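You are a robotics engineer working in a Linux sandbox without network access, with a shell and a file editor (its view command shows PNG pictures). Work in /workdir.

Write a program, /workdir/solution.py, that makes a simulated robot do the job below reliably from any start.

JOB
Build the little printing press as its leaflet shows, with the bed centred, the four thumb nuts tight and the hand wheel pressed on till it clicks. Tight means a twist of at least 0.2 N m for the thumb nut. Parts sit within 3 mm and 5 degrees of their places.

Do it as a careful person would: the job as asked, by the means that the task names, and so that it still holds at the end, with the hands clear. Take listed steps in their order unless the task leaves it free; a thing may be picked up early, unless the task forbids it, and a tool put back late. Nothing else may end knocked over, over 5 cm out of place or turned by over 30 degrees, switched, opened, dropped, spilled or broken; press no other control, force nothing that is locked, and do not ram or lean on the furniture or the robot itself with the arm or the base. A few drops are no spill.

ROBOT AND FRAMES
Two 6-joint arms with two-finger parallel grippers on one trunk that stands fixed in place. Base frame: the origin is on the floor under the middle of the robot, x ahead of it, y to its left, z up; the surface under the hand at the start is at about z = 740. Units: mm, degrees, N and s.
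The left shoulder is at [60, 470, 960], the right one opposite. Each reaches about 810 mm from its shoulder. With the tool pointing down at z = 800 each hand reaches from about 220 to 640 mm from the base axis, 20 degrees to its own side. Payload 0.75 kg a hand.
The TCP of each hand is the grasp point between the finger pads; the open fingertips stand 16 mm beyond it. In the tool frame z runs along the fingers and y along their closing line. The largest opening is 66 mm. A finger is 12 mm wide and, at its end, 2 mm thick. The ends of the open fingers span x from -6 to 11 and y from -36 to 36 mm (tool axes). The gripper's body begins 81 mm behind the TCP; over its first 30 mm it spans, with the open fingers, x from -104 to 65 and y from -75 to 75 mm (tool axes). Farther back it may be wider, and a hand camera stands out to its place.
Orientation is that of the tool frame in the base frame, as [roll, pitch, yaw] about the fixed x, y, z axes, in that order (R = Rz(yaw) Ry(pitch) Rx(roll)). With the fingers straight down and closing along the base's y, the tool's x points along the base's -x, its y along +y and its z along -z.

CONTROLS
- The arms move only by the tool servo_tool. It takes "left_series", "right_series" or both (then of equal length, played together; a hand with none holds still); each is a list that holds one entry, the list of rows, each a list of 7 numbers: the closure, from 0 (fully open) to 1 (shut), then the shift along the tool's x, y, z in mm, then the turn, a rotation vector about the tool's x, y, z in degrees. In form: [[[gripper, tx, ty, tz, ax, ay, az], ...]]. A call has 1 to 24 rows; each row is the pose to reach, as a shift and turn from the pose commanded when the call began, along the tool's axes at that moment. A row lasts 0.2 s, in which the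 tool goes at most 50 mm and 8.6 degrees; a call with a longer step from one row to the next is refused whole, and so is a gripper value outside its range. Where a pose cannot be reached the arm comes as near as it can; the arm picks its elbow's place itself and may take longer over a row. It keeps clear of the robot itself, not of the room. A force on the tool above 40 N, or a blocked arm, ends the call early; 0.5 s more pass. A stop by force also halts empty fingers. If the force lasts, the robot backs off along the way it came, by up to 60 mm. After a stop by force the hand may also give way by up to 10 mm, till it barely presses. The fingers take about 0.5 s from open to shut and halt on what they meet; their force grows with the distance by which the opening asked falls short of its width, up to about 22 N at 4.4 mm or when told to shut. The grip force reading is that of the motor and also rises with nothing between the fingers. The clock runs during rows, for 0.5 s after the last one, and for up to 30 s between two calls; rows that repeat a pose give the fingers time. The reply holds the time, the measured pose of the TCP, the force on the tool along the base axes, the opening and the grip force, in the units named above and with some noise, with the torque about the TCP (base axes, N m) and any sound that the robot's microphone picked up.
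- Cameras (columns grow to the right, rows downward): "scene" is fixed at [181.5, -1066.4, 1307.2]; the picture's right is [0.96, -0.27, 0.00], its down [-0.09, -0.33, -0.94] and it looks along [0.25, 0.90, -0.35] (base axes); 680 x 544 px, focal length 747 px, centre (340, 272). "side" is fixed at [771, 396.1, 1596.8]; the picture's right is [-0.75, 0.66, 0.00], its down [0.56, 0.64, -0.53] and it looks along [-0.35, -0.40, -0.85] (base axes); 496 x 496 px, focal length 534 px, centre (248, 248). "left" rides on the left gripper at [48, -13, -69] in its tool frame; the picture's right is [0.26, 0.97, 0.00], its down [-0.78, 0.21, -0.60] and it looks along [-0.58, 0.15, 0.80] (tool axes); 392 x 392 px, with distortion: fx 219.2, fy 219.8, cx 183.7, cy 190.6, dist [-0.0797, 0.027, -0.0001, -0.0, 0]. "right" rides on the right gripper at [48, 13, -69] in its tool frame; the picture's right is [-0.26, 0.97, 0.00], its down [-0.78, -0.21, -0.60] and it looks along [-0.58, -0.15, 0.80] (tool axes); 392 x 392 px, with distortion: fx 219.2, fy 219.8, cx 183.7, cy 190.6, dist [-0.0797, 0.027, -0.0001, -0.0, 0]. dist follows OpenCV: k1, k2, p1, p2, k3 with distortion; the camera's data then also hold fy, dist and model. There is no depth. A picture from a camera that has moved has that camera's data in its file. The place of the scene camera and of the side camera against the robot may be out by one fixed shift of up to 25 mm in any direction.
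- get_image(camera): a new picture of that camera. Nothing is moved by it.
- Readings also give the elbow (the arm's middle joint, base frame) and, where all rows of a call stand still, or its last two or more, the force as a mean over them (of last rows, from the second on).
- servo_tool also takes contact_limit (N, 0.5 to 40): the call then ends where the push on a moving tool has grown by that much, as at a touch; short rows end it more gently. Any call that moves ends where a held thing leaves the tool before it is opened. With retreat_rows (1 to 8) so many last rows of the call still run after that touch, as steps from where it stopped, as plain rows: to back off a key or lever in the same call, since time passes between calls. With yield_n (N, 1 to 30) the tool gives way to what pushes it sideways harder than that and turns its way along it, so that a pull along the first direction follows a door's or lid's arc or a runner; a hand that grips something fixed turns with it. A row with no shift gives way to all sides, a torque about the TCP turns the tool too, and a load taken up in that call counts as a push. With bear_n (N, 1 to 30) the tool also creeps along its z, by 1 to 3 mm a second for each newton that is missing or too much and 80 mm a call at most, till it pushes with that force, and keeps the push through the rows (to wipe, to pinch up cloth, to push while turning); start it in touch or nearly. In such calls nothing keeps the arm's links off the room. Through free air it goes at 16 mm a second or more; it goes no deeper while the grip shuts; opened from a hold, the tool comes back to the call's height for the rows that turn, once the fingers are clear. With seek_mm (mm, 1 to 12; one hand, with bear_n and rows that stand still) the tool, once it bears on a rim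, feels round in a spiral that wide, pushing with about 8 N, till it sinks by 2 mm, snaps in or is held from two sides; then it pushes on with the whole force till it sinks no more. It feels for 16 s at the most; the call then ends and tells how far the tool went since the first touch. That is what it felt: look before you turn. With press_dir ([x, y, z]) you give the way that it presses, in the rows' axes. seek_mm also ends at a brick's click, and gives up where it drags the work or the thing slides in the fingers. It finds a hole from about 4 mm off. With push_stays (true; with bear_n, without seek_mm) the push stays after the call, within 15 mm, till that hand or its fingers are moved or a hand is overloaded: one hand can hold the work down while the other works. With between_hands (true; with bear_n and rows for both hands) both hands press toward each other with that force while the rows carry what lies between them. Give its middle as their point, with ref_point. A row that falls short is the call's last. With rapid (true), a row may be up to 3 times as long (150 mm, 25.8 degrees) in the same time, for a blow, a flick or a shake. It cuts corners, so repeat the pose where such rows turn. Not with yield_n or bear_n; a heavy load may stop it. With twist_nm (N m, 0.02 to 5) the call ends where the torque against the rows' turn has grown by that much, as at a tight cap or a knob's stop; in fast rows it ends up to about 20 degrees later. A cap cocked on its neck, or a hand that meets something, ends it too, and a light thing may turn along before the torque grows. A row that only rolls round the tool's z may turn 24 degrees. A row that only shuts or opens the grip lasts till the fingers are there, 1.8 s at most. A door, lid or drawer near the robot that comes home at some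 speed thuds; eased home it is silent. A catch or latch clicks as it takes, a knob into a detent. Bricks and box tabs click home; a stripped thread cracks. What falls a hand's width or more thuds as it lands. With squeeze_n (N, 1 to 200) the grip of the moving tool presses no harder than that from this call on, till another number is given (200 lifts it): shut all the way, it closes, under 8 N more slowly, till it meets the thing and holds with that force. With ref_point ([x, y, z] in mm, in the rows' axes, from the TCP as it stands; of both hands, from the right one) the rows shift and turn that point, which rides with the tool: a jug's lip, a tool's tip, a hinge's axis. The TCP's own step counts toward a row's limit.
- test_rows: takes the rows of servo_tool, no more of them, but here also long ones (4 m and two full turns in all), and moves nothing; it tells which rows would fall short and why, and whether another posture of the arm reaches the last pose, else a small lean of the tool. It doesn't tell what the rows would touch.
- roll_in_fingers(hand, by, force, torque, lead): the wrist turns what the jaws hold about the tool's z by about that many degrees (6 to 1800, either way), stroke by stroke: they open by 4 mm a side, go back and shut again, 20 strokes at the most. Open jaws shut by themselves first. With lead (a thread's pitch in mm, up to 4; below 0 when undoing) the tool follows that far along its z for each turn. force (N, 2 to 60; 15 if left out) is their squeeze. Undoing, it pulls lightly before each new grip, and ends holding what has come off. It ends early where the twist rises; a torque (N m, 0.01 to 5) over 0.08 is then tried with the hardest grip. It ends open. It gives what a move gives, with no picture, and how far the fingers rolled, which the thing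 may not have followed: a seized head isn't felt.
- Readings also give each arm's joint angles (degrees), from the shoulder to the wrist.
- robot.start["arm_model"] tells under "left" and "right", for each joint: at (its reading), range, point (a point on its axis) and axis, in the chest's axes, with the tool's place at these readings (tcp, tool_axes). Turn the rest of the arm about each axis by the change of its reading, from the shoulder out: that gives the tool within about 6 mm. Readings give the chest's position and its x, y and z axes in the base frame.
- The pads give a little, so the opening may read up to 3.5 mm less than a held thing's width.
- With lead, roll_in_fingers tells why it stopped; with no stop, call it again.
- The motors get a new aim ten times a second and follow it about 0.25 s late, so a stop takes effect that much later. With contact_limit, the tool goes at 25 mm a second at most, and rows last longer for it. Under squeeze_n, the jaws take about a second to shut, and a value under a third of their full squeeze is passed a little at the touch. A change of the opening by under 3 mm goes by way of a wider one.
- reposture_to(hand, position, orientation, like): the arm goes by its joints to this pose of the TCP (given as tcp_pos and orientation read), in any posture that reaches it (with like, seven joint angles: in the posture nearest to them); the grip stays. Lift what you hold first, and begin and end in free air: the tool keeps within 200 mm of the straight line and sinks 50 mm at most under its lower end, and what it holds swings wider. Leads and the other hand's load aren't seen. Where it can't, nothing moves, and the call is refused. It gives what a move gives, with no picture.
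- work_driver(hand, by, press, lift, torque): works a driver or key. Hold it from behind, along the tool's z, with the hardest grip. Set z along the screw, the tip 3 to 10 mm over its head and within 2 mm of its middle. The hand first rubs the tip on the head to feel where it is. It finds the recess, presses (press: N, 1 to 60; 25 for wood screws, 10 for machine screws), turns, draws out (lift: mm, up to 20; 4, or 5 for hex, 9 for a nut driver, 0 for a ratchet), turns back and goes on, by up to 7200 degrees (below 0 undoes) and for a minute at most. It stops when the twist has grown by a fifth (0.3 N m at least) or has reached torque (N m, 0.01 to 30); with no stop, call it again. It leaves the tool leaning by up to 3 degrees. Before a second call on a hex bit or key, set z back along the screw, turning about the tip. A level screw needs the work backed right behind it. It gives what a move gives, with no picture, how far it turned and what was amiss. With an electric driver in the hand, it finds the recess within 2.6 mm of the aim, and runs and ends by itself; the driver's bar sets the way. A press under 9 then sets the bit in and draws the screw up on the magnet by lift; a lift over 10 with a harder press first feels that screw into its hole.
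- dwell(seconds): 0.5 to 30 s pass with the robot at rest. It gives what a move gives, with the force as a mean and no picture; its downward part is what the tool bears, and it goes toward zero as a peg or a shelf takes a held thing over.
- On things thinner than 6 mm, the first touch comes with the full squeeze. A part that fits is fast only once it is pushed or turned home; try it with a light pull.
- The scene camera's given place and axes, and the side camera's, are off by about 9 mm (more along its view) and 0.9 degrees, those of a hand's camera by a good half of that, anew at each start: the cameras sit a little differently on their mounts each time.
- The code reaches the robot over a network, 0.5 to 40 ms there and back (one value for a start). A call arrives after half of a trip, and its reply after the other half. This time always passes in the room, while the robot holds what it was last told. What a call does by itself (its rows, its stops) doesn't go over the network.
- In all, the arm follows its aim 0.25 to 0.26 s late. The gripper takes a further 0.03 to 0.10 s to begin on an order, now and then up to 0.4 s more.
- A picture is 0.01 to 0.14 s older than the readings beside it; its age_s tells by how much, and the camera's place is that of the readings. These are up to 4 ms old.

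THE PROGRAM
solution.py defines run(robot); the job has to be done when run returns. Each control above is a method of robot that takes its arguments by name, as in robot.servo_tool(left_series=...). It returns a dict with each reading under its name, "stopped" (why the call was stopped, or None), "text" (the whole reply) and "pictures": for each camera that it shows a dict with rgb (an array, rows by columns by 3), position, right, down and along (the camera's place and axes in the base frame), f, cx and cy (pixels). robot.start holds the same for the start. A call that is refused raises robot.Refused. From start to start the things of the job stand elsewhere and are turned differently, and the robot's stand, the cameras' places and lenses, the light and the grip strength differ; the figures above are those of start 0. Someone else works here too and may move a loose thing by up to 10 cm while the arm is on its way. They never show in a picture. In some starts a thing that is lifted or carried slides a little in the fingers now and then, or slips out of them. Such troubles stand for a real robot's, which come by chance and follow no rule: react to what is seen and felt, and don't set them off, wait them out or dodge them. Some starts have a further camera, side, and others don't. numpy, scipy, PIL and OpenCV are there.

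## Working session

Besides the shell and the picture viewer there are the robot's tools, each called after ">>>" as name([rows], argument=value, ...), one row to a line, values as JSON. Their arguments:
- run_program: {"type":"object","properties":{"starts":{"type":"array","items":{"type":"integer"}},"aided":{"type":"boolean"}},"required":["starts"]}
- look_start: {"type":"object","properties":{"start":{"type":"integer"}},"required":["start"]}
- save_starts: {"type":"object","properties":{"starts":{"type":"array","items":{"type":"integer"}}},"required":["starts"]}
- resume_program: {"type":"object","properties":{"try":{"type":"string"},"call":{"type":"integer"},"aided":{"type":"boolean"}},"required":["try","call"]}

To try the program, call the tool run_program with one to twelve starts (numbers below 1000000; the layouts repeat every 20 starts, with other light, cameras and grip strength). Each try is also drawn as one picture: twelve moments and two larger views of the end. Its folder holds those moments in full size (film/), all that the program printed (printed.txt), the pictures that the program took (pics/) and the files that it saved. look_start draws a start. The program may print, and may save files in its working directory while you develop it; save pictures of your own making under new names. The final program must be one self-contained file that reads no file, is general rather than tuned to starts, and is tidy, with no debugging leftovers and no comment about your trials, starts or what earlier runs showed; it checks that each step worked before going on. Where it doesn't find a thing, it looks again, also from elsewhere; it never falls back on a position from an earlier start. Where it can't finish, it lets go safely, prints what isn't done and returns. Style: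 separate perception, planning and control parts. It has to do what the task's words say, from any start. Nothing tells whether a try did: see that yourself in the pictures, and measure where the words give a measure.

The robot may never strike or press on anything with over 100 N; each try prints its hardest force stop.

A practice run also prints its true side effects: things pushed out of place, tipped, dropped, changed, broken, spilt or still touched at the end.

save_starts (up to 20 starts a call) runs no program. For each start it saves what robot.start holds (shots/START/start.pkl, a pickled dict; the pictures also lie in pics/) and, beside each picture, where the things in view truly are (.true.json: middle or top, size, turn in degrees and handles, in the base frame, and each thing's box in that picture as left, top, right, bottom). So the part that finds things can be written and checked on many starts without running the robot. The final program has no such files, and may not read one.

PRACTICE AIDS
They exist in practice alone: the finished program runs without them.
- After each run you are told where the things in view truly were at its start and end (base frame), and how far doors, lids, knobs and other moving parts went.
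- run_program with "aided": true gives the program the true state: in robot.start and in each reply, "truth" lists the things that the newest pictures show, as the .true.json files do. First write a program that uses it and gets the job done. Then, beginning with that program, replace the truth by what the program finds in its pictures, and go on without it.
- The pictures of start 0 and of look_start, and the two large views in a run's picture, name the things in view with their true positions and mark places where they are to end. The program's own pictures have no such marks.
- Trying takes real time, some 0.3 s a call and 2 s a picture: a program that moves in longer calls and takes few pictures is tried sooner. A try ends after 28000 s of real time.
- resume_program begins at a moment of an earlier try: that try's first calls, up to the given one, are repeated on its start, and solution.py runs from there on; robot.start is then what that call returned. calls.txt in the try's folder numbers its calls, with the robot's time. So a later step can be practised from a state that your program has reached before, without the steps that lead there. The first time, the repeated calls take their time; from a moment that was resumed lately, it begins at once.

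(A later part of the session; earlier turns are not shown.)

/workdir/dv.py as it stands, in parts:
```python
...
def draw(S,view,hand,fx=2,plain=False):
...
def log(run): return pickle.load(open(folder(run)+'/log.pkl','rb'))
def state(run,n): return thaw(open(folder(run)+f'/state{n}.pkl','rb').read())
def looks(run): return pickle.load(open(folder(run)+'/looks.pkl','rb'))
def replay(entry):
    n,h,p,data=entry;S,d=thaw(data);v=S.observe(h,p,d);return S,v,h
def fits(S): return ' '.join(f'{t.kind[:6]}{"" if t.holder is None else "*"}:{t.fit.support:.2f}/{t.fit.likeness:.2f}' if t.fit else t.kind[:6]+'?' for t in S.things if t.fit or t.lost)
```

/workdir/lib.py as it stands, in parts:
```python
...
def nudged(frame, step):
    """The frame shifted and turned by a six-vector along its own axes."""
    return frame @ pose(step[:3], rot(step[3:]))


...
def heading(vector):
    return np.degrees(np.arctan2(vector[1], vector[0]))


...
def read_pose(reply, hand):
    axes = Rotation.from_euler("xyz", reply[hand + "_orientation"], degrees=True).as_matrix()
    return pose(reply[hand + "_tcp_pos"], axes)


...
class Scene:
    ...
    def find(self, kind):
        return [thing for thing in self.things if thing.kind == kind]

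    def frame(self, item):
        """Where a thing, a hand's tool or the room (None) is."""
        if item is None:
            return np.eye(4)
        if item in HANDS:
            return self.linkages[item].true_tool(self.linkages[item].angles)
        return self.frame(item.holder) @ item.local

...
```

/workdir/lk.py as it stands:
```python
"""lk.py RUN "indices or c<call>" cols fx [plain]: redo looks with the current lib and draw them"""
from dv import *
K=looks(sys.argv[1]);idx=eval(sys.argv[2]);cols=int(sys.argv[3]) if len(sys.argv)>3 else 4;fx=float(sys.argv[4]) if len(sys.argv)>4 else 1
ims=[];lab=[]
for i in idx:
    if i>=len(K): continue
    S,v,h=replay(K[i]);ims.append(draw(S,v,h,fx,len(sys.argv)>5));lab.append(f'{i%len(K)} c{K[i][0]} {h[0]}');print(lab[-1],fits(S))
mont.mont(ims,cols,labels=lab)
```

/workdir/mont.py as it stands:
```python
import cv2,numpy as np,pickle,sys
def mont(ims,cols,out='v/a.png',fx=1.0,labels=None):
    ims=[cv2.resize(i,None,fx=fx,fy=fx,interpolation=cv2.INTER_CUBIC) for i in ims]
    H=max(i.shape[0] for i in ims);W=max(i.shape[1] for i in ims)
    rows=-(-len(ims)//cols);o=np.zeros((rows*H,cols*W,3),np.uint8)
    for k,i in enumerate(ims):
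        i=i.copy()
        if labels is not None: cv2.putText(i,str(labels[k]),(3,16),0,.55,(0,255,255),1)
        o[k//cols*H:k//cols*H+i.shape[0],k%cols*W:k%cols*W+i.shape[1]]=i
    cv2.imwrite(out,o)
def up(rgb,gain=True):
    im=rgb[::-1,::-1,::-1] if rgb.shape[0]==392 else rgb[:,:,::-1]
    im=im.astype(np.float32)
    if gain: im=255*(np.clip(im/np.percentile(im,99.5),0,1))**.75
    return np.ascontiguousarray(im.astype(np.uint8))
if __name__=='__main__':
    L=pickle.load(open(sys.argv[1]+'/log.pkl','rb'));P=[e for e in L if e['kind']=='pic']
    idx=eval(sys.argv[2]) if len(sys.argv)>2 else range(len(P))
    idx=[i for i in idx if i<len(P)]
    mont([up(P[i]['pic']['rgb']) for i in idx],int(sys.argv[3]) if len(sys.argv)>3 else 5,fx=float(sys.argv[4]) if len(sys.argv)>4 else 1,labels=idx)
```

>>> run_program(starts=[54,40,41,42])

```text
start 54: the program ran to its end; ended at 320 s after 261 calls; force stops 0; side effects: press low1 is still touched; picture: runs/018_start54/film.png
truly, at the start (base frame, mm): press base middle [549.0, 65.0, 801.0], turned -82.0 degrees; black saddle block middle [399.0, 119.0, 752.0], turned -90.0 degrees; white spacer block middle [426.0, 262.0, 762.0], turned -84.0 degrees; red clamp block middle [449.0, 196.0, 751.0], turned -86.0 degrees; bed rest middle [471.0, 394.0, 763.0], turned 8.0 degrees; black saddle block middle [460.0, -71.0, 752.0], turned -78.0 degrees; white spacer block middle [348.0, -37.0, 762.0], turned -120.0 degrees; red clamp block middle [442.0, -221.0, 751.0], turned -99.0 degrees; bed rest middle [449.0, -141.0, 763.0], turned -10.0 degrees; black roller middle [614.0, -150.0, 762.0], turned -180.0 degrees; silver roller middle [678.0, -170.0, 762.0], turned 180.0 degrees; press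 bed middle [655.0, 263.0, 746.0], turned -5.0 degrees; thumb nut middle [562.0, 201.0, 747.0], turned 98.0 degrees; thumb nut middle [570.0, 270.0, 747.0], turned 108.0 degrees; thumb nut middle [534.0, -91.0, 747.0], turned 99.0 degrees; thumb nut middle [532.0, -183.0, 747.0], turned 65.0 degrees
truly, at the end (base frame, mm): press base middle [285.0, -13.0, 801.0], turned -96.0 degrees; black saddle block middle [291.0, 47.0, 767.0], turned -96.0 degrees; white spacer block middle [426.0, 262.0, 762.0], turned -84.0 degrees; red clamp block middle [449.0, 196.0, 751.0], turned -86.0 degrees; bed rest middle [471.0, 394.0, 763.0], turned 8.0 degrees; black saddle block middle [296.0, -80.0, 882.0], turned -94.0 degrees; white spacer block middle [259.0, -255.0, 762.0], turned -67.0 degrees; red clamp block middle [442.0, -221.0, 751.0], turned -99.0 degrees; bed rest middle [449.0, -141.0, 763.0], turned -10.0 degrees; black roller middle [614.0, -150.0, 762.0], turned -180.0 degrees; silver roller middle [678.0, -170.0, 762.0], turned 180.0 degrees; press bed middle [655.0, 263.0, 746.0], turned -5.0 degrees; thumb nut middle [562.0, 201.0, 747.0], turned 98.0 degrees; thumb nut middle [570.0, 270.0, 747.0], turned 108.0 degrees; thumb nut middle [534.0, -91.0, 747.0], turned 99.0 degrees; thumb nut middle [532.0, -183.0, 747.0], turned 65.0 degrees
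  107.1   0.2   0.4  -0.2] [-0.3, 0.0, 12.6]
peck saddle [0 0] before [  0.4   0.3 111.1  -0.5  -0.3  -0.4] after [ -0.6   2.4 107.2   0.6   0.1   0.5] [2.0, 4.1, 15.8]
peck saddle [1.3 0. ] before [  1.6   0.3 109.7  -0.3  -0.3   0.1] after [  1.1   1.6 107.3   0.4  -0.    0.1] [3.5, 3.7, 15.1]
peck saddle [0.4 1.2] before [ -0.5   2.  109.5  -0.1  -0.3  -0. ] after [  0.8   1.3 106.9   0.2   0.2  -0. ] [4.3, 6.7, 15.1]
peck saddle [-1.1  0.8] before [ -0.1  -0.4 109.4  -0.1  -0.8   0.2] after [ -1.6   0.3 107.7   0.1   0.4  -0. ] [1.7, 3.8, 16.3]
peck saddle [-1.1 -0.8] before [ -0.8  -0.4 110.8   0.5   0.   -0.1] after [ -2.9   0.3 107.4   0.3   0.6  -0.1] [1.3, 2.3, 16.1]
peck saddle [ 0.4 -1.2] before [  0.3  -1.1 110.3  -0.   -0.    0.1] after [ -0.5  -1.1 107.4   0.4   0.2  -0. ] [2.2, 3.8, 15.7]
peck saddle [2.6 0. ] before [  2.8  -0.8 110.6  -0.1  -0.   -0.1] after [  2.5  -0.6 107.3   0.2   0.4  -0. ] [0.6, 2.7, 17.5]
peck saddle [2.  1.7] before [  1.9   1.4 111.1  -0.    0.1  -0. ] after [  1.    1.8 107.5   0.2   0.1   0.2] [3.5, 5.1, 14.2]
peck saddle [0.5 2.6] before [  0.1   1.2 109.3  -0.   -0.8   0.1] after [ -1.1   2.3 107.7  -0.    0.3   0.1] [2.2, 4.0, 16.4]
peck saddle [-1.3  2.3] before [ -1.1   2.1 110.2  -0.3  -0.8  -0.1] after [ -1.8   2.8 107.4   0.2   0.2   0.3] [2.7, 6.1, 14.4]
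peck saddle [-2.4  0.9] before [ -1.6   0.4 109.6  -0.2  -0.8  -0.1] after [ -3.7   1.7 107.6   0.3   0.4   0.3] [2.1, 4.5, 15.4]
peck saddle [-2.4 -0.9] before [ -3.3  -0.7 112.2   0.5   0.1  -0.1] after [ -3.7   0.1 107.4   0.1   0.5  -0.1] [4.3, 5.7, 13.6]
peck saddle [-1.3 -2.3] before [ -1.   -2.5 111.2   0.2   0.6   0.2] after [ -2.8  -1.  107.7   0.6   0.7   0.2] [-6.2, -10.7, 10.7]
peck saddle [ 0.5 -2.6] before [  0.2  -2.8 111.2  -0.   -0.1   0.1] after [ -1.4  -2.4 107.5   0.1   0.3   0.2] [1.1, 3.8, 15.5]
peck saddle [ 2.  -1.7] before [  2.2  -1.2 109.6  -0.   -0.5  -0. ] after [  1.6  -0.7 107.3   0.4   0.5   0.2] [-1.8, -2.7, 13.8]
Traceback (most recent call last):
  File "solution.py", line 1618, in session
    work(b)
    ~~~~^^^
  File "solution.py", line 1628, in work
    b.mount(s); mark(b, s.kind)
    ~~~~~~~^^^
  File "solution.py", line 1563, in mount
    self.insert(hand, thing, turned, 4 if seat.kind == "saddle" else 0)
    ~~~~~~~~~~~^^^^^^^^^^^^^^^^^^^^^^^^^^^^^^^^^^^^^^^^^^^^^^^^^^^^^^^^
  File "solution.py", line 1383, in insert
    raise Trouble(f"the {thing} does not go in")
<run_path>.Trouble: the saddle does not go in

start 40: the program ran to its end; ended at 205 s after 132 calls; force stops 0; side effects: none; picture: runs/018_start40/film.png
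truly, at the start (base frame, mm): press base middle [568.0, 43.0, 801.0], turned -83.0 degrees; black saddle block middle [352.0, 134.0, 752.0], turned -99.0 degrees; white spacer block middle [348.0, 201.0, 762.0], turned -64.0 degrees; red clamp block middle [459.0, 213.0, 751.0], turned -86.0 degrees; bed rest middle [361.0, 319.0, 763.0], turned -7.0 degrees; black saddle block middle [398.0, -75.0, 752.0], turned -55.0 degrees; white spacer block middle [422.0, -149.0, 762.0], turned -91.0 degrees; red clamp block middle [464.0, -225.0, 751.0], turned -85.0 degrees; bed rest middle [527.0, -287.0, 763.0], turned -30.0 degrees; black roller middle [614.0, -150.0, 762.0], turned -180.0 degrees; silver roller middle [678.0, -170.0, 762.0], turned 180.0 degrees; press bed middle [628.0, 251.0, 746.0], turned -16.0 degrees; thumb nut middle [435.0, 73.0, 747.0], turned 68.0 degrees; thumb nut middle [533.0, 273.0, 747.0], turned 91.0 degrees; thumb nut middle [561.0, -79.0, 747.0], turned 84.0 degrees; thumb nut middle [556.0, -130.0, 747.0], turned 108.0 degrees
truly, at the end (base frame, mm): press base middle [317.0, 25.0, 801.0], turned -95.0 degrees; black saddle block middle [267.0, 271.0, 752.0], turned -113.0 degrees; white spacer block middle [348.0, 201.0, 762.0], turned -64.0 degrees; red clamp block middle [459.0, 213.0, 751.0], turned -86.0 degrees; bed rest middle [361.0, 319.0, 763.0], turned -7.0 degrees; black saddle block middle [279.0, -222.0, 752.0], turned -66.0 degrees; white spacer block middle [422.0, -149.0, 762.0], turned -91.0 degrees; red clamp block middle [464.0, -225.0, 751.0], turned -85.0 degrees; bed rest middle [527.0, -287.0, 763.0], turned -30.0 degrees; black roller middle [614.0, -150.0, 762.0], turned -180.0 degrees; silver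 roller middle [678.0, -170.0, 762.0], turned 180.0 degrees; press bed middle [628.0, 251.0, 746.0], turned -16.0 degrees; thumb nut middle [224.0, 215.0, 747.0], turned 53.0 degrees; thumb nut middle [533.0, 273.0, 747.0], turned 91.0 degrees; thumb nut middle [300.0, -293.0, 747.0], turned 40.0 degrees; thumb nut middle [556.0, -130.0, 747.0], turned 108.0 degrees
['silver roller']
== survey call 26 clock 42.7 real 75
stud 7.9
stud 7.4
drag None [459.7  26.6 739.4] -92.95052571754007 [465.2  30.3 740. ] -88.83619418129956 [436.   93.1 816.6] [438.5 -33.6 800.8] [7.9, 7.8]
drag None [357.1  16.6 740. ] -101.77176310892236 [365.1  22.6 740. ] -94.56827680640644 [342.3  89.2 817. ] [332.  -39.5 801. ] [7.9, 7.8]
drag None [305.  10. 740.] -107.99999999999999 [317.9  17.3 740. ] -96.85883371335748 [297.9  85.4 817.6] [282.3 -44.2 801.1] [7.9, 7.8]
== base call 122 clock 193.1 real 299
e 1618, in session
    work(b)
    ~~~~^^^
  File "solution.py", line 1628, in work
    b.mount(s); mark(b, s.kind)
    ~~~~~~~^^^
  File "solution.py", line 1562, in mount
    hand, thing, turned = self.fetch(seat)
                          ~~~~~~~~~~^^^^^^
  File "solution.py", line 1559, in fetch
    return hand, thing, seat._replace(local=seat.local @ self.pick(hand, thing, self.goal(seat), seat.kind == "nut"))
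                                                         ~~~~~~~~~^^^^^^^^^^^^^^^^^^^^^^^^^^^^^^^^^^^^^^^^^^^^^^^^^^
  File "solution.py", line 1311, in pick
    raise Trouble(f"the fingers did not close on the {thing}")
<run_path>.Trouble: the fingers did not close on the saddle

start 41: the program ran to its end; ended at 81 s after 54 calls; force stops 0; side effects: none; picture: runs/018_start41/film.png
truly, at the start (base frame, mm): press base middle [563.0, 63.0, 801.0], turned -91.0 degrees; black saddle block middle [353.0, 65.0, 752.0], turned -72.0 degrees; white spacer block middle [408.0, 132.0, 762.0], turned -85.0 degrees; red clamp block middle [505.0, 323.0, 751.0], turned -95.0 degrees; bed rest middle [418.0, 233.0, 763.0], turned -6.0 degrees; black saddle block middle [367.0, -62.0, 752.0], turned -89.0 degrees; white spacer block middle [469.0, -133.0, 762.0], turned -105.0 degrees; red clamp block middle [387.0, -202.0, 751.0], turned -106.0 degrees; bed rest middle [481.0, -316.0, 763.0], turned -26.0 degrees; black roller middle [614.0, -150.0, 762.0], turned 180.0 degrees; silver roller middle [678.0, -171.0, 762.0], turned 180.0 degrees; press bed middle [630.0, 266.0, 746.0], turned 7.0 degrees; thumb nut middle [534.0, 192.0, 747.0], turned 95.0 degrees; thumb nut middle [552.0, 265.0, 747.0], turned 70.0 degrees; thumb nut middle [554.0, -60.0, 747.0], turned 105.0 degrees; thumb nut middle [553.0, -186.0, 747.0], turned 99.0 degrees
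truly, at the end (base frame, mm): press base middle [563.0, 63.0, 801.0], turned -91.0 degrees; black saddle block middle [337.0, 100.0, 750.0], turned 82.0 degrees; white spacer block middle [274.0, 237.0, 762.0], turned -114.0 degrees; red clamp block middle [505.0, 323.0, 751.0], turned -95.0 degrees; bed rest middle [418.0, 233.0, 763.0], turned -6.0 degrees; black saddle block middle [367.0, -62.0, 752.0], turned -89.0 degrees; white spacer block middle [469.0, -133.0, 762.0], turned -105.0 degrees; red clamp block middle [387.0, -202.0, 751.0], turned -106.0 degrees; bed rest middle [481.0, -316.0, 763.0], turned -26.0 degrees; black roller middle [614.0, -150.0, 762.0], turned 180.0 degrees; silver roller middle [678.0, -171.0, 762.0], turned 180.0 degrees; press bed middle [630.0, 266.0, 746.0], turned 7.0 degrees; thumb nut middle [534.0, 192.0, 747.0], turned 95.0 degrees; thumb nut middle [552.0, 265.0, 747.0], turned 70.0 degrees; thumb nut middle [554.0, -60.0, 747.0], turned 105.0 degrees; thumb nut middle [553.0, -186.0, 747.0], turned 99.0 degrees
['clamp', 'black roller']
== survey call 26 clock 45.9 real 82
^^^^^^^^^^^^^^^^^^^^^^^^^^^^^^^
  File "solution.py", line 1272, in travel
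    self.arms[hand].sweep(self.planner.route(hand, target, self.load(hand)))
    ~~~~~~~~~~~~~~~~~~~~~^^^^^^^^^^^^^^^^^^^^^^^^^^^^^^^^^^^^^^^^^^^^^^^^^^^
  File "solution.py", line 1179, in sweep
    if self.follow(np.array([np.interp(stations, marks, joint) for joint in knots.T]).T):
       ~~~~~~~~~~~^^^^^^^^^^^^^^^^^^^^^^^^^^^^^^^^^^^^^^^^^^^^^^^^^^^^^^^^^^^^^^^^^^^^^^
  File "solution.py", line 1162, in follow
    stopped = self.rig.play({self: commands}, **options)
  File "solution.py", line 1105, in play
    raise Dropped("a part slipped out of the fingers")
<run_path>.Dropped: a part slipped out of the fingers

start 42: the program ran to its end; ended at 577 s after 424 calls; force stops 0; side effects: none; picture: runs/018_start42/film.png
truly, at the start (base frame, mm): press base middle [560.0, 57.0, 801.0], turned -82.0 degrees; black saddle block middle [445.0, 231.0, 752.0], turned -84.0 degrees; white spacer block middle [410.0, 116.0, 762.0], turned -102.0 degrees; red clamp block middle [477.0, 339.0, 751.0], turned -119.0 degrees; bed rest middle [368.0, 354.0, 763.0], turned 17.0 degrees; black saddle block middle [358.0, 55.0, 752.0], turned -74.0 degrees; white spacer block middle [447.0, -156.0, 762.0], turned -96.0 degrees; red clamp block middle [447.0, -99.0, 751.0], turned -103.0 degrees; bed rest middle [515.0, -274.0, 763.0], turned -21.0 degrees; black roller middle [614.0, -150.0, 762.0], turned -180.0 degrees; silver roller middle [678.0, -170.0, 762.0], turned 180.0 degrees; press bed middle [657.0, 262.0, 746.0], turned -4.0 degrees; thumb nut middle [567.0, 191.0, 747.0], turned 126.0 degrees; thumb nut middle [584.0, 266.0, 747.0], turned 58.0 degrees; thumb nut middle [434.0, 30.0, 747.0], turned 68.0 degrees; thumb nut middle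 [553.0, -104.0, 747.0], turned 94.0 degrees
truly, at the end (base frame, mm): press base middle [321.0, 15.0, 801.0], turned -102.0 degrees; black saddle block middle [334.0, 74.0, 767.0], turned -102.0 degrees; white spacer block middle [334.0, 73.0, 801.0], turned -102.0 degrees; red clamp block middle [293.0, 315.0, 751.0], turned -108.0 degrees; bed rest middle [378.0, 2.0, 778.0], turned 78.0 degrees; black saddle block middle [309.0, -43.0, 767.0], turned -102.0 degrees; white spacer block middle [309.0, -44.0, 801.0], turned -102.0 degrees; red clamp block middle [233.0, -163.0, 751.0], turned -59.0 degrees; bed rest middle [264.0, 27.0, 778.0], turned 78.0 degrees; black roller middle [322.0, 15.0, 779.0], turned 168.0 degrees; silver roller middle [678.0, -170.0, 762.0], turned 180.0 degrees; press bed middle [513.0, 312.0, 746.0], turned -11.0 degrees; thumb nut middle [279.0, 241.0, 747.0], turned 108.0 degrees; thumb nut middle [233.0, 183.0, 747.0], turned 17.0 degrees; thumb nut middle [292.0, -295.0, 747.0], turned 93.0 degrees; thumb nut middle [553.0, -104.0, 747.0], turned 94.0 degrees
0.7 -0.4 79.6  0.   0.1  0.2] [1.2, -0.4, 3.6]
  slide 74.6 [ 0.9 -0.2 77.2 -0.1  0.1  0.1] [-1.0, -1.4, 4.0]
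  slide 72.2 [ 1.   0.1 75.5  0.  -0.   0. ] [1.0, -1.1, 4.3]
  slide 71.7 [ 0.6 -0.2 74.6 -0.1 -0.2  0. ] [0.1, -1.9, 4.1]
  slide 73.7 [ 0.9 -0.1 76.3  0.  -0.  -0.1] [1.0, -1.3, 5.6]
  slide 71.3 [ 0.8 -0.2 72.8  0.2 -0.2  0.1] [1.7, -3.2, 3.7]
  slide 61.0 [ 1.   0.1 69.6  0.2 -0.2  0.2] [-5.3, 7.0, 10.4]
  slide 61.0 [ 1.   0.4 69.5  0.3 -0.2  0. ] [1.8, -4.9, 14.7]
  slide 61.0 [ 0.4  0.3 63.4 -0.1 -0.  -0. ] [-0.1, -1.5, 5.0]
  slide 43.4 [ 0.8  0.2 46.6 -0.1 -0.1  0.2] [0.6, -0.7, 4.8]
  slide 27.8 [ 0.2 -0.  31.1  0.2 -0.1  0. ] [1.1, -2.1, 4.2]
  slide 12.7 [ 1.2 -0.3 15.5  0.2 -0.2  0.1] [2.8, -1.1, 4.2]
  slide -1.5 [1.4 0.1 2.6 0.1 0.  0. ] [-0.4, 1.8, 6.9]
  slide -1.5 [ 1.1  0.1  2.4 -0.  -0.1  0. ] [0.7, -1.8, 9.6]
seated spacer [ 0.4 -0.1  3.2 -0.4  0.4  0. ] [   93.     60.6    70.8 29309.8]
== spacer call 320 clock 439.8 real 764
peck spacer [0 0] before [ 0.2 -0.5 84.6  0.3 -0.6 -0.1] after [-0.1  0.3 78.6 -0.  -0.1 -0.2] [0.5, 1.2, 3.4]
  slide 73.6 [-0.1  0.6 73.9 -0.   0.   0. ] [0.3, 1.5, 2.3]
  slide 61.0 [-0.2  0.4 61.7 -0.   0.1  0.2] [1.7, 1.5, 3.7]
  slide 41.7 [-0.3  0.4 42.4 -0.   0.1  0.2] [1.2, 1.1, 4.6]
  slide 22.4 [-0.2  0.2 23.6  0.   0.1  0.2] [1.0, 0.6, 3.9]
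  slide 3.6 [0.2 0.1 4.1 0.  0.1 0.1] [0.4, 1.5, 4.0]
  slide -1.5 [0.1 0.4 1.3 0.  0.1 0.1] [-3.4, -5.5, 6.6]
  slide -1.5 [-0.   0.4  1.3  0.   0.1  0.1] [-0.3, -2.2, 8.1]
seated spacer [-0.1  0.3  0.9 -0.1  0.   0. ] [   91.2    63.7    54.9 27998.1]
== spacer call 350 clock 477.3 real 834
press bed [657.1 255.6 754.1] [-5.8, 2.4, 8.9]
drawn bed [566.8 287.2 753.9] [14.1, -4.2, -2.9]
press bed [570.3 286.2 751.6] [-3.6, 0.5, 13.1]
drawn bed [537.7 297.6 751.7] [15.4, -5.4, 3.2]
press bed [540.1 295.9 751.7] [-13.6, 3.6, 12.5]
drawn bed [508.7 307.6 751.6] [13.2, -6.1, 1.9]
Traceback (most recent call last):
  File "solution.py", line 1618, in session
    work(b)
    ~~~~^^^
  File "solution.py", line 1628, in work
    b.mount(s); mark(b, s.kind)
    ~~~~~~~^^^
  File "solution.py", line 1562, in mount
    hand, thing, turned = self.fetch(seat)
                          ~~~~~~~~~~^^^^^^
  File "solution.py", line 1558, in fetch
    hand, thing = self.choose(seat)
                  ~~~~~~~~~~~^^^^^^
  File "solution.py", line 1551, in choose
    raise Trouble(f"no hand gets a grasp on the {seat.kind}")
<run_path>.Trouble: no hand gets a grasp on the bed
```

```bash
cd /workdir; head -c 1800 runs/018_start54/printed.txt; python3 - <<'E'
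from dv import *
for r in ('018_start54','018_start40','018_start41','018_start42'):
    K=looks(r);print(r,len(K),[k[0] for k in K])
L=log('018_start41')
for n,kw,r in L[-7:]:
    print(n,{k:(np.array(v).shape if 'series' in k else v) for k,v in kw.items()},r.get('clock'),r.get('stopped'),r.get('left_tcp_pos'),r.get('left_gripper_width'),r.get('left_gripper_force'))
print(L[-1][2]['text'][:600])
E
```

```text
['silver roller']
== survey call 26 clock 42.6 real 75
stud 7.9
stud 7.7
drag None [470.6  67.3 740. ] -91.34293972221451 [475.2  67.2 740. ] -93.11138084320115 [450.5 127.6 800.3] [444.1   9.8 799.1] [7.8, 7.4]
drag None [373.1  32.9 740. ] -102.04455233728045 [379.6  33.  740. ] -102.38464822551154 [365.1  97.5 800.1] [339.4 -19.5 798.7] [7.9, 7.6]
drag None [305.  10. 740.] -108.0 [311.5  10.7 740. ] -105.40011330665234 [300.4  75.8 800.1] [268.6 -39.5 798.8] [7.8, 7.6]
== base call 100 clock 158.2 real 252
peck saddle [0 0] before [ -0.5  -0.9 108.6   0.2   0.2  -0.1] after [ -0.4   0.5 104.    0.1  -0.3   0.2] [1.1, -1.9, 4.7]
  slide 99.0 [ -0.5   0.5 100.4   0.3  -0.4  -0.1] [2.4, -2.8, 4.2]
  slide 95.4 [-0.9  0.  98.6  0.1 -0.1 -0.1] [-3.4, 6.1, 2.2]
  slide 99.7 [  0.4   0.6 100.3   0.3  -0.2   0.1] [-0.5, 0.9, 2.2]
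  slide 95.3 [ 0.4  0.8 97.5  0.2 -0.   0.1] [1.7, 0.2, 5.2]
  slide 85.0 [ 0.7  0.9 92.6  0.4 -0.4 -0.2] [3.3, -3.7, 14.4]
  slide 85.0 [ 0.3  0.  92.4  0.2 -0.4 -0.1] [1.6, 0.0, 11.0]
  slide 85.0 [ 0.6  1.  92.   0.2 -0.1 -0.2] [3.2, -2.5, 12.4]
  slide 85.0 [-0.7  0.7 87.7  0.  -0.4  0.2] [1.5, -2.5, 4.4]
  slide 85.0 [-0.7  0.7 87.4  0.  -0.4  0.3] [1.0, -1.3, 4.5]
  slide 85.0 [-0.3  0.1 87.2  0.1 -0.3  0.1] [1.8, -2.0, 4.2]
  slide 67.2 [ 0.   0.5 69.8  0.2 -0.1  0.4] [1.0, -1.6, 4.5]
  slide 49.8 [-0.1  0.5 52.9  0.1  0.  -0. ] [0.7, -1.0, 5.4]
  slide 35.1 [ 0.1  0.2 37.9  0.1 -0.4  0. ] [2.2, -0.8, 3.5]
  slide 20.1 [ 0.2  0.4 22.1  0.   0.  -0.2] [0.1, 2.3, 6.3]
  slide 2.5 [-0.2  0.3  4.1  0.   0.  -0.1] [0.8, 0.9, 4.3]
seated saddle [-0.7 -0.3  0.8  0.1 -0.4  0. ] [   98.6    58.9    66.1 15409. ]
== saddle call 147 clock 209.0 real 341
peck saddle [0 0] before [ -0.    0.1 110.3   0.1  -0.   -0.2] after [ -1.    1.  107.1   0.2   0.4 018_start54 58 [3, 5, 7, 9, 11, 13, 16, 18, 20, 22, 24, 26, 28, 30, 35, 37, 42, 45, 47, 52, 54, 59, 62, 64, 70, 72, 77, 80, 86, 95, 99, 102, 104, 112, 114, 116, 147, 150, 152, 157, 159, 161, 166, 170, 174, 182, 190, 196, 201, 209, 213, 221, 229, 237, 245, 251, 256, 261]
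018_start40 38 [3, 5, 7, 9, 11, 13, 16, 18, 20, 22, 24, 26, 29, 31, 36, 38, 43, 46, 48, 53, 55, 60, 63, 65, 72, 74, 79, 82, 84, 90, 92, 97, 100, 106, 117, 121, 124, 126]
018_start41 20 [3, 5, 7, 9, 11, 13, 16, 18, 20, 22, 24, 26, 29, 31, 38, 40, 45, 47, 49, 53]
018_start42 101 [3, 5, 7, 9, 11, 13, 16, 18, 20, 22, 24, 26, 29, 31, 35, 37, 42, 45, 47, 55, 57, 62, 64, 66, 70, 72, 77, 79, 81, 86, 88, 93, 96, 100, 109, 113, 116, 118, 122, 124, 126, 147, 150, 152, 156, 158, 160, 168, 190, 193, 195, 203, 205, 207, 217, 220, 222, 227, 229, 231, 238, 248, 251, 253, 261, 263, 265, 275, 278, 280, 287, 289, 291, 320, 323, 325, 330, 332, 334, 350, 353, 355, 359, 361, 366, 368, 370, 377, 379, 384, 386, 392, 394, 396, 401, 403, 408, 410, 416, 418, 424]
servo_tool {'left_series': (1, 3, 7)} 73.8 None [357.1, 62.7, 794.4] 35.6 0.0
get_image {'camera': 'left'} None None None None None
servo_tool {'left_series': (1, 6, 7)} 76.2 None [355.0, 64.3, 768.1] 35.6 0.1
servo_tool {'squeeze_n': 200, 'left_series': (1, 1, 7)} 77.1 None [355.1, 64.8, 767.3] 19.1 32.9
servo_tool {'left_series': (1, 4, 7)} 78.5 None [354.2, 67.2, 794.9] 18.8 32.7
get_image {'camera': 'left'} None None None None None
servo_tool {'left_series': (1, 13, 7)} 81.2 stopped in row 8 (left hand): the held thing left the tool; the commanded pose is now the measured one [348.7, 176.5, 838.5] 0.2 26.2
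clock: 81.2
left_tcp_pos: [348.7, 176.5, 838.5]
left_orientation: [178.3, -0.2, 177.4]
left_force: [-8.0, 7.9, 0.7]
left_moment: [-0.17, -0.18, 0.0]
left_gripper_width: 0.2
left_gripper_force: 26.2
left_joint angles: [46.0, 23.0, 0.0, 102.6, -1.3, 55.7, 44.1]
left_elbow: [178.7, 345.5, 1213.9]
right_tcp_pos: [230.7, -382.0, 980.0]
right_orientation: [-178.6, 11.4, -179.6]
right_force: [1.7, 1.3, 0.3]
right_moment: [0.0, 0.02, -0.02]
right_gripper_width: 65.9
right_gripper_force: 0.0
right_joint angles: [35.2, -37.0, 0.0, 138.5, -8.1, 70.2, 37.2]
right_elbow: [-50.9, -546.1, 1234.1]
left joints
```

```bash
cd /workdir && python3 lk.py 018_start54 "[34,35,36,37,39,40,41,42]" 4 1.2
```

```text
34 c114 l base:1.00/0.82 saddle*:0.99/0.52 spacer:0.97/0.49
35 c116 l base:1.00/0.81 saddle*:0.98/0.52 spacer:0.94/0.49
36 c147 l base:0.96/0.75 saddle*:0.99/0.59 bed:0.96/0.40
37 c150 r black :0.96/0.53 wheel:0.86/0.66 nut:0.79/0.85 spacer:0.99/0.45 saddle:0.98/0.56 clamp:1.00/0.68
39 c157 r wheel:0.80/0.63 spacer:0.98/0.38 saddle*:1.00/0.56
40 c159 r black :0.90/0.36 nut:0.80/0.81 spacer:0.84/0.56 saddle*:0.98/0.54
41 c161 r black :0.87/0.36 rest:0.58/0.35 spacer:0.79/0.51 saddle*:0.98/0.57
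42 c166 r black :0.92/0.29 nut:0.88/0.88 rest:0.70/0.41 spacer:0.81/0.47 saddle*:0.99/0.58
```

View /workdir/v/a.png

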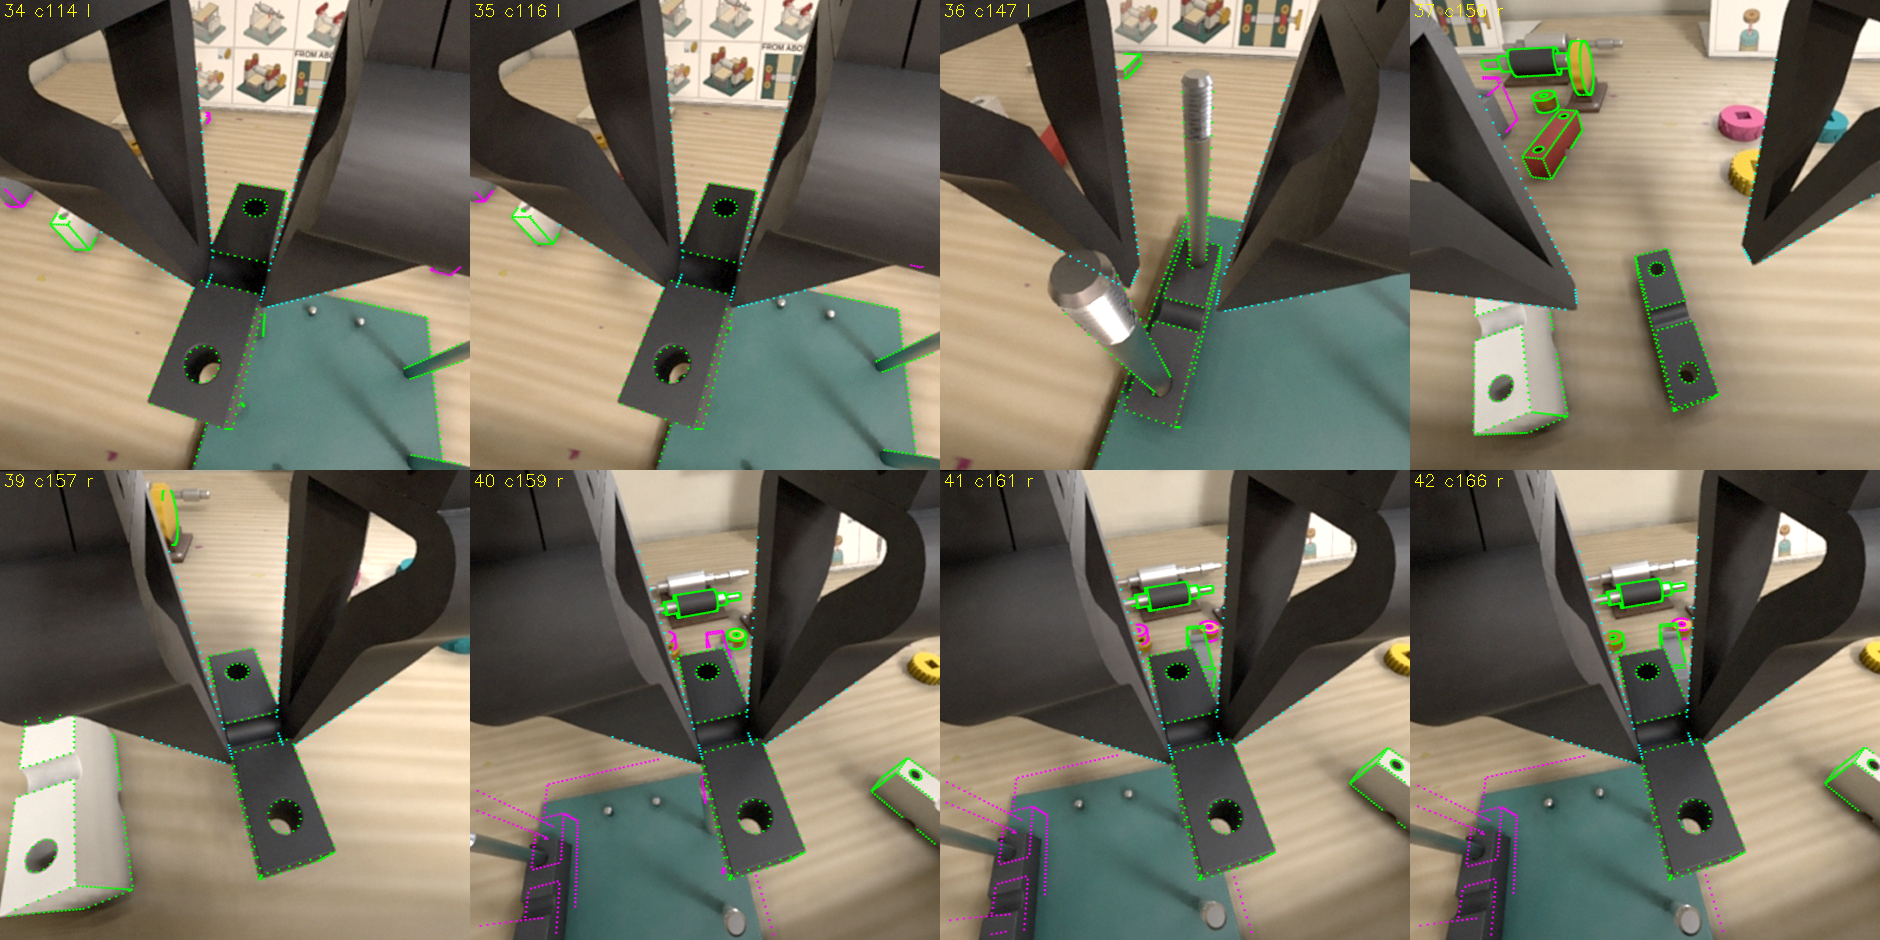

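```bash
cd /workdir && python3 - <<'E'
from dv import *
L=log('018_start40')
for i,(n,kw,r) in list(enumerate(L))[-10:]:
    print(i,n,{k:(np.array(v).shape if 'series' in k else v) for k,v in kw.items()},r.get('clock'),r.get('stopped'),r.get('left_tcp_pos'),r.get('left_gripper_width'),r.get('left_gripper_force'),r.get('left_force'))
K=looks('018_start40');ims=[]
for i in (33,34,35,36,37):
    S,v,h=replay(K[i]);ims.append(draw(S,v,h,1.2));print(i,fits(S),[(S.frame(t)[:3,3],heading(S.frame(t)[:3,0])) for t in S.find('saddle')+S.find('base')])
K=looks('018_start41')
for i in (8,9,19):
    S,v,h=replay(K[i]);ims.append(draw(S,v,h,1.2));print(i,fits(S))
mont.mont(ims,4)
E
```

```text
123 servo_tool {'left_series': (1, 10, 7)} 196.1 None [259.4, 269.9, 849.2] 66.0 0.2 [1.5, -0.9, 5.6]
124 get_image {'camera': 'left'} None None None None None None
125 servo_tool {'left_series': (1, 6, 7)} 198.5 None [255.9, 272.3, 815.0] 36.1 0.0 [1.5, -1.5, 5.4]
126 get_image {'camera': 'left'} None None None None None None
127 servo_tool {'left_series': (1, 1, 7)} 199.7 None [258.4, 268.7, 812.4] 36.1 0.0 [0.6, -1.6, 5.1]
128 servo_tool {'left_series': (1, 1, 7)} 200.5 None [258.8, 268.1, 810.8] 36.1 0.1 [1.1, -1.8, 5.8]
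129 servo_tool {'left_series': (1, 9, 7)} 202.9 None [260.1, 266.5, 789.5] 36.1 0.0 [-1.8, 2.4, 5.6]
130 servo_tool {'left_series': (1, 1, 7)} 203.6 None [260.7, 266.0, 788.4] 36.1 0.3 [-2.4, 3.1, 4.9]
131 servo_tool {'left_series': (1, 1, 7)} 204.4 None [260.8, 265.4, 787.5] 36.1 0.0 [-0.4, 2.5, 4.9]
132 servo_tool {'squeeze_n': 200, 'left_series': (1, 1, 7)} 205.3 None [261.4, 263.9, 787.0] 0.1 25.9 [-0.6, 0.9, 4.1]
33 base:0.95/0.81 rest:0.96/0.60 spacer:0.83/0.35 clamp:1.00/0.75 bed:0.94/0.53 rest? [(array([259.1, 266.3, 752.1]), np.float64(-112.95088742970847)), (array([ 273.9, -228.5,  751.9]), np.float64(-65.62612916593578)), (array([562.8,  37.7, 739. ]), np.float64(-82.91754286256679))]
34 base:0.89/0.84 spacer:0.83/0.48 black :0.64/0.37 nut:0.86/0.85 clamp:0.94/0.42 rest? [(array([259.1, 266.3, 752.1]), np.float64(-112.95255605076326)), (array([ 273.9, -228.5,  751.9]), np.float64(-65.61462304517667)), (array([310.9,  19.1, 739.7]), np.float64(-95.18004832716707))]
35 base:0.94/0.77 nut:0.70/0.83 saddle:0.89/0.49 spacer:0.84/0.46 nut:0.95/0.79 clamp:1.00/0.78 rest? [(array([259.2, 266.2, 752.2]), np.float64(-112.94309073414755)), (array([ 273.9, -228.4,  751.9]), np.float64(-65.64437542681617)), (array([310.9,  18.5, 739.7]), np.float64(-94.89708161996842))]
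36 rest:0.93/0.66 nut:0.76/0.73 saddle:0.98/0.41 spacer:0.89/0.57 nut:0.73/0.84 clamp:0.97/0.75 bed:0.98/0.54 rest? [(array([259.3, 266.2, 752.1]), np.float64(-112.9736078545364)), (array([ 273.9, -228.3,  751.9]), np.float64(-65.65237570080171)), (array([310.9,  18.5, 739.7]), np.float64(-94.90737967199367))]
37 nut:0.77/0.78 saddle:1.00/0.37 spacer:0.92/0.41 nut:0.72/0.77 clamp:0.96/0.78 bed:1.00/0.52 rest? [(array([259.4, 266.2, 752. ]), np.float64(-112.99610054672084)), (array([ 274. , -228.4,  751.9]), np.float64(-65.64946341002816)), (array([310.9,  18.4, 739.7]), np.float64(-94.90501016495372))]
8 nut:0.91/0.70 nut:0.85/0.80 spacer:1.00/0.86 silver:0.74/0.38 wheel:0.90/0.60
9 nut:0.86/0.76 nut:0.72/0.80 spacer:0.95/0.56 silver:0.83/0.40 wheel:0.97/0.54
19 base:0.89/0.76 nut:0.84/0.80 saddle*:1.00/0.60 bed:0.97/0.33
```

View /workdir/v/a.png

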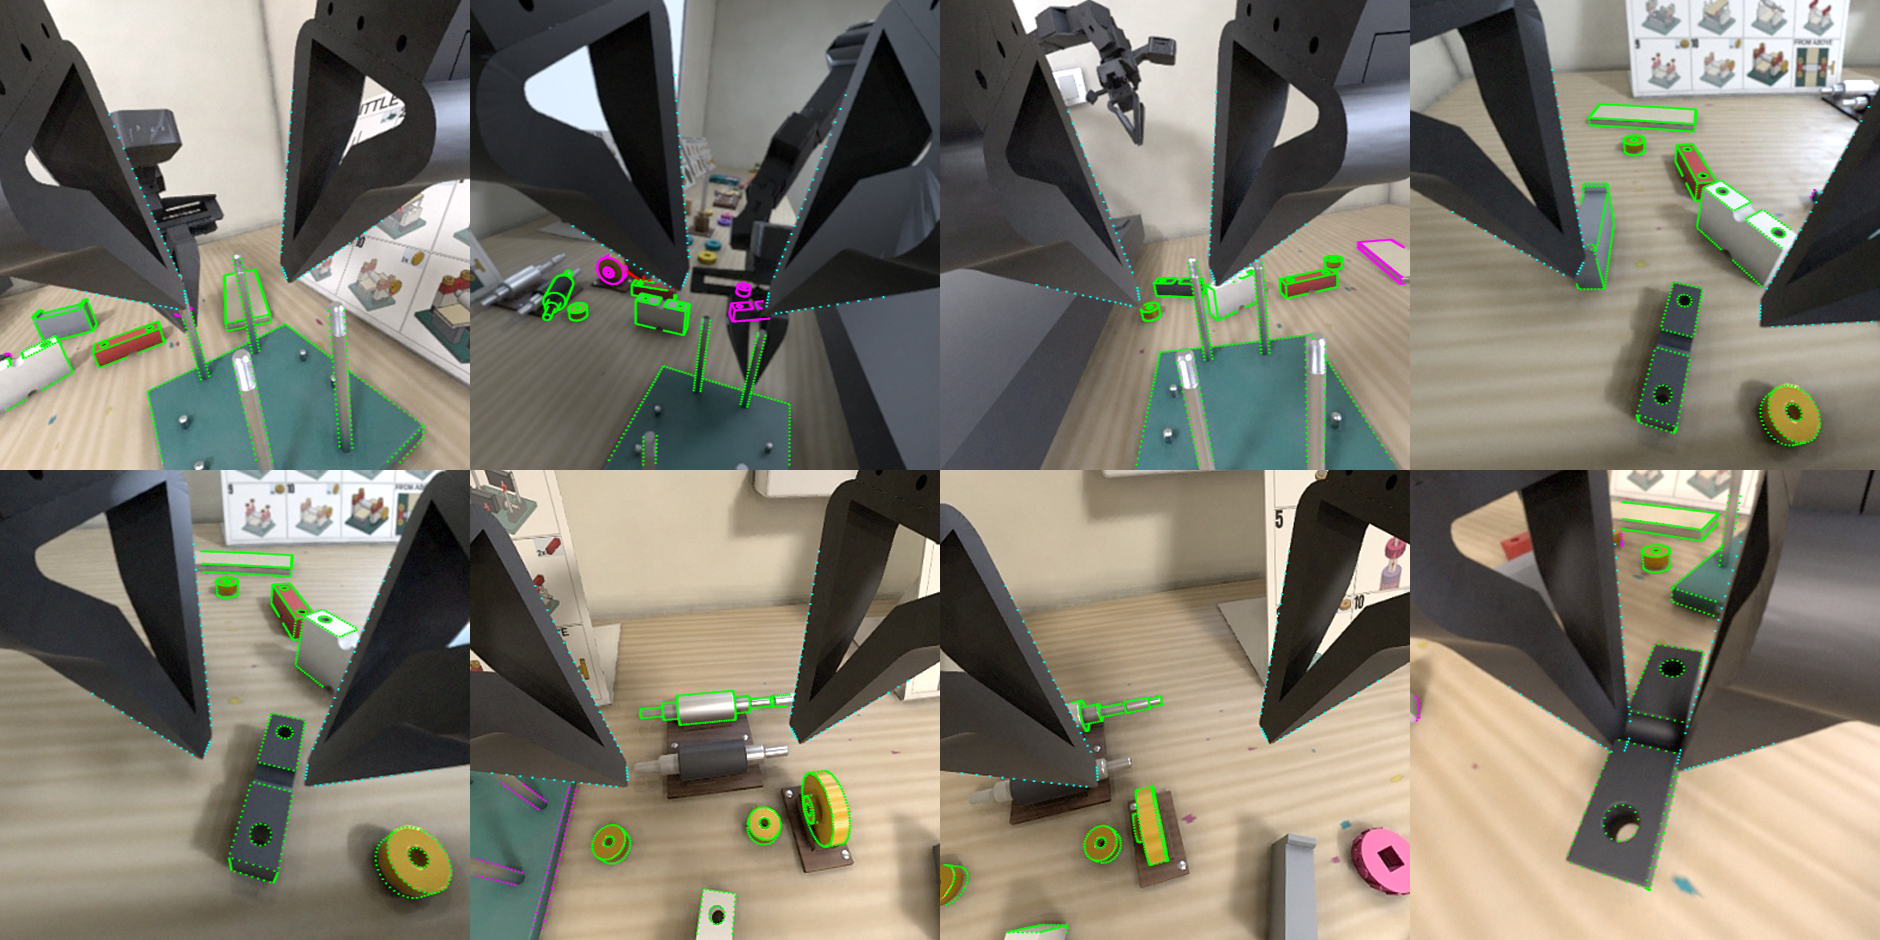

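```bash
cd /workdir && python3 - <<'E'
from dv import *
L=log('018_start40');K=looks('018_start40')
cmd=read_pose(L[0][2],'left')
for i,(n,kw,r) in enumerate(L):
    if n=='servo_tool' and 'left_series' in kw:
        cmd=nudged(cmd,np.array(kw['left_series'][0][-1][1:]));m=read_pose(r,'left')
        extra=[l for l in r['text'].split('\n') if not l.startswith(('clock','left','right','chest'))]
        print(i,cmd[:3,3],(m[:3,3]-cmd[:3,3]),r['left_force'],r['left_gripper_width'],str(extra)[:200] if extra else '')
b=state('018_start40',122);print(b.arms['left'].play*10,b.arms['right'].play*10)
E
```

```text
2 [342.2 108.7 929.2] [-1.9  1.5  0.4] [-9.0, 10.5, -0.2] 66.1 
4 [457.  108.  928.8] [-1.3  0.2  0.2] [-14.3, 13.7, -3.2] 66.1 
6 [553.7 149.2 904.8] [-1.  -1.9 -0.9] [-19.3, 13.2, -2.4] 66.1 
8 [555.9 261.9 927. ] [ -2.2  -1.3 -11.8] [22.5, -9.1, 0.9] 66.1 
10 [490.  313.5 926.2] [ 0.5 -2.5 -7.5] [16.5, -6.1, -1.2] 66.1 
12 [348.1 300.  932.5] [ 2.3 -1.6 -0.8] [10.6, -5.7, -0.1] 66.1 
14 [237.8 380.4 982.8] [-0.2 -0.6  1.5] [4.9, -3.2, 4.8] 66.1 
28 [352.1 123.1 822.3] [-1.7  2.2  2.2] [-6.5, 9.1, 3.1] 66.1 
30 [353.3 126.7 788.6] [ 1.3 -3.2  4.2] [1.7, -1.3, 4.0] 35.9 
32 [350.6 128.7 786.7] [ 0.9 -3.   3.2] [-3.4, 3.2, 1.6] 35.9 
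33 [351.1 127.2 765.2] [ 2.7 -2.9  4.3] [2.3, -3.1, 3.7] 35.9 
34 [351.1 127.2 765.2] [ 2.6 -2.8  3.9] [0.3, 0.9, 5.2] 19.2 
35 [354.6 121.7 809.4] [ -2.2   4.  -11.3] [-0.7, 0.3, -9.5] 19.2 
37 [268.6 263.8 800.9] [ 2.1 -4.1  4. ] [2.6, -1.8, 4.7] 19.2 
39 [266.8 262.8 772.8] [ 2.7 -2.5  4.9] [1.0, -0.6, 4.6] 19.2 
40 [267.5 262.3 762.5] [ 2.  -2.3  6.2] [-3.9, 5.9, 16.0] 19.2 
41 [267.5 262.3 762.5] [ 1.7 -1.7  3.6] [-0.7, 2.7, 5.4] 30.3 
42 [270.3 257.5 809.2] [-2.5  2.1 -3.4] [-0.7, 1.3, -8.8] 30.3 
44 [238.4 381.9 983.3] [ 0.  -2.4  0.4] [5.8, -4.2, 1.9] 30.3 
62 [432.6  63.5 809.6] [-1.6  4.3 -1.6] [-11.7, 13.0, 2.1] 65.8 
64 [433.9  65.  781.9] [-1.2 -1.5  3.4] [-3.7, 3.4, 3.9] 40.1 
66 [435.1  68.6 780.7] [-1.8 -2.3  1.2] [-9.0, 9.9, 1.8] 40.1 
67 [433.4  67.1 758.8] [ 0.2 -3.5  5.4] [2.4, -2.9, 4.4] 40.1 
68 [434.3  69.2 757.8] [-1.2 -2.9  1.6] [5.3, -5.8, 2.2] 40.1 
69 [434.4  65.7 762.3] [-1.4  0.4 -1.1] [-11.1, 12.1, 1.9] 40.1 
70 [434.4  65.7 762.3] [-2.3  0.3 -1.2] [-10.8, 11.7, 1.9] 25.8 
71 [435.5  64.6 804.1] [ -5.3   3.7 -16.8] [0.4, -0.7, -9.0] 25.8 
73 [218.  202.3 792.9] [ 3.  -2.5  5.7] [2.2, -2.7, 5.6] 25.7 
75 [217.4 204.5 763.1] [ 3.4 -4.4 31.3] [0.6, -2.3, 4.6] 25.7 
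76 [215.4 208.5 749.9] [ 5.4 -4.1 45.1] [1.5, -2.0, 5.2] 25.7 
77 [215.4 208.5 749.9] [ 4.3 -3.8 44. ] [1.0, -1.8, 2.9] 35.7 
78 [218.8 201.  836.1] [-0.1 -0.3 36.1] [0.1, -0.1, -8.3] 35.7 
80 [235.2 382.1 979.9] [ 2.5 -5.7 43. ] [6.4, -3.4, 2.6] 35.7 
99 [539.6 105.7 903.5] [-6.2 -5.3 46.1] [-13.3, 7.9, 0.0] 39.9 
101 [525.8 107.  784. ] [ 3.  -9.  51.7] [2.4, 0.8, 4.4] 39.9 
102 [528.4 115.8 777.2] [  1.  -12.2  51. ] [1.8, -0.6, 3.6] 39.9 
103 [531.2 116.3 774.7] [ -0.1 -10.8  49.9] [0.0, 0.6, 4.3] 39.9 
104 [531.2 116.3 774.7] [ -0.5 -11.3  49. ] [3.7, -1.8, 5.3] 7.9 
111 [440.5 105.9 792. ] [ 0.5 -6.6 32.4] [18.3, -14.0, -13.7] 7.9 
112 [348.9 100.4 792.5] [-0.9 -5.5 31.9] [13.4, -17.2, -9.1] 7.9 
113 [304.8  95.2 792.5] [-0.9 -4.4 32.3] [8.7, -12.8, -10.8] 7.9 
114 [303.9  90.8 824.8] [ 0.1  1.7 31.1] [-0.4, 0.4, -7.4] 0.0 
115 [303.9  90.8 824.8] [ 9.1  5.1 35.2] [3.4, 1.6, -6.4] 29.8 
116 [322.1  97.1 962.8] [-3.4 -2.8 33.8] [1.5, -0.9, -7.2] 30.1 
118 [234.7 380.8 969. ] [ 1.4 -6.3 42.9] [5.6, -4.4, 3.6] 30.1 
123 [253.6 276.  802.1] [ 5.8 -6.1 47.1] [1.5, -0.9, 5.6] 66.0 
125 [249.8 278.3 769.1] [ 6.1 -6.  45.9] [1.5, -1.5, 5.4] 36.1 
127 [252.6 275.  766.7] [ 5.8 -6.3 45.7] [0.6, -1.6, 5.1] 36.1 
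128 [252.5 274.8 765.1] [ 6.3 -6.7 45.7] [1.1, -1.8, 5.8] 36.1 
129 [256.2 270.3 744. ] [ 3.9 -3.8 45.5] [-1.8, 2.4, 5.6] 36.1 
130 [256.4 268.7 743.1] [ 4.3 -2.7 45.3] [-2.4, 3.1, 4.9] 36.1 
131 [256.5 268.5 741.7] [ 4.3 -3.1 45.8] [-0.4, 2.5, 4.9] 36.1 
132 [256.5 268.5 741.7] [ 4.9 -4.6 45.3] [-0.6, 0.9, 4.1] 0.1 
[[-15.   15.    8.5  10.6 -24.7 -13.6]
 [ -8.   34.8  22.   18.6 -22.8  -7.8]] [[-4.8 -1.1 -0.9 -3.5 -3.3 -5.4]
 [ 0.6  7.2  3.3  2.8  1.5 -1.3]]
```

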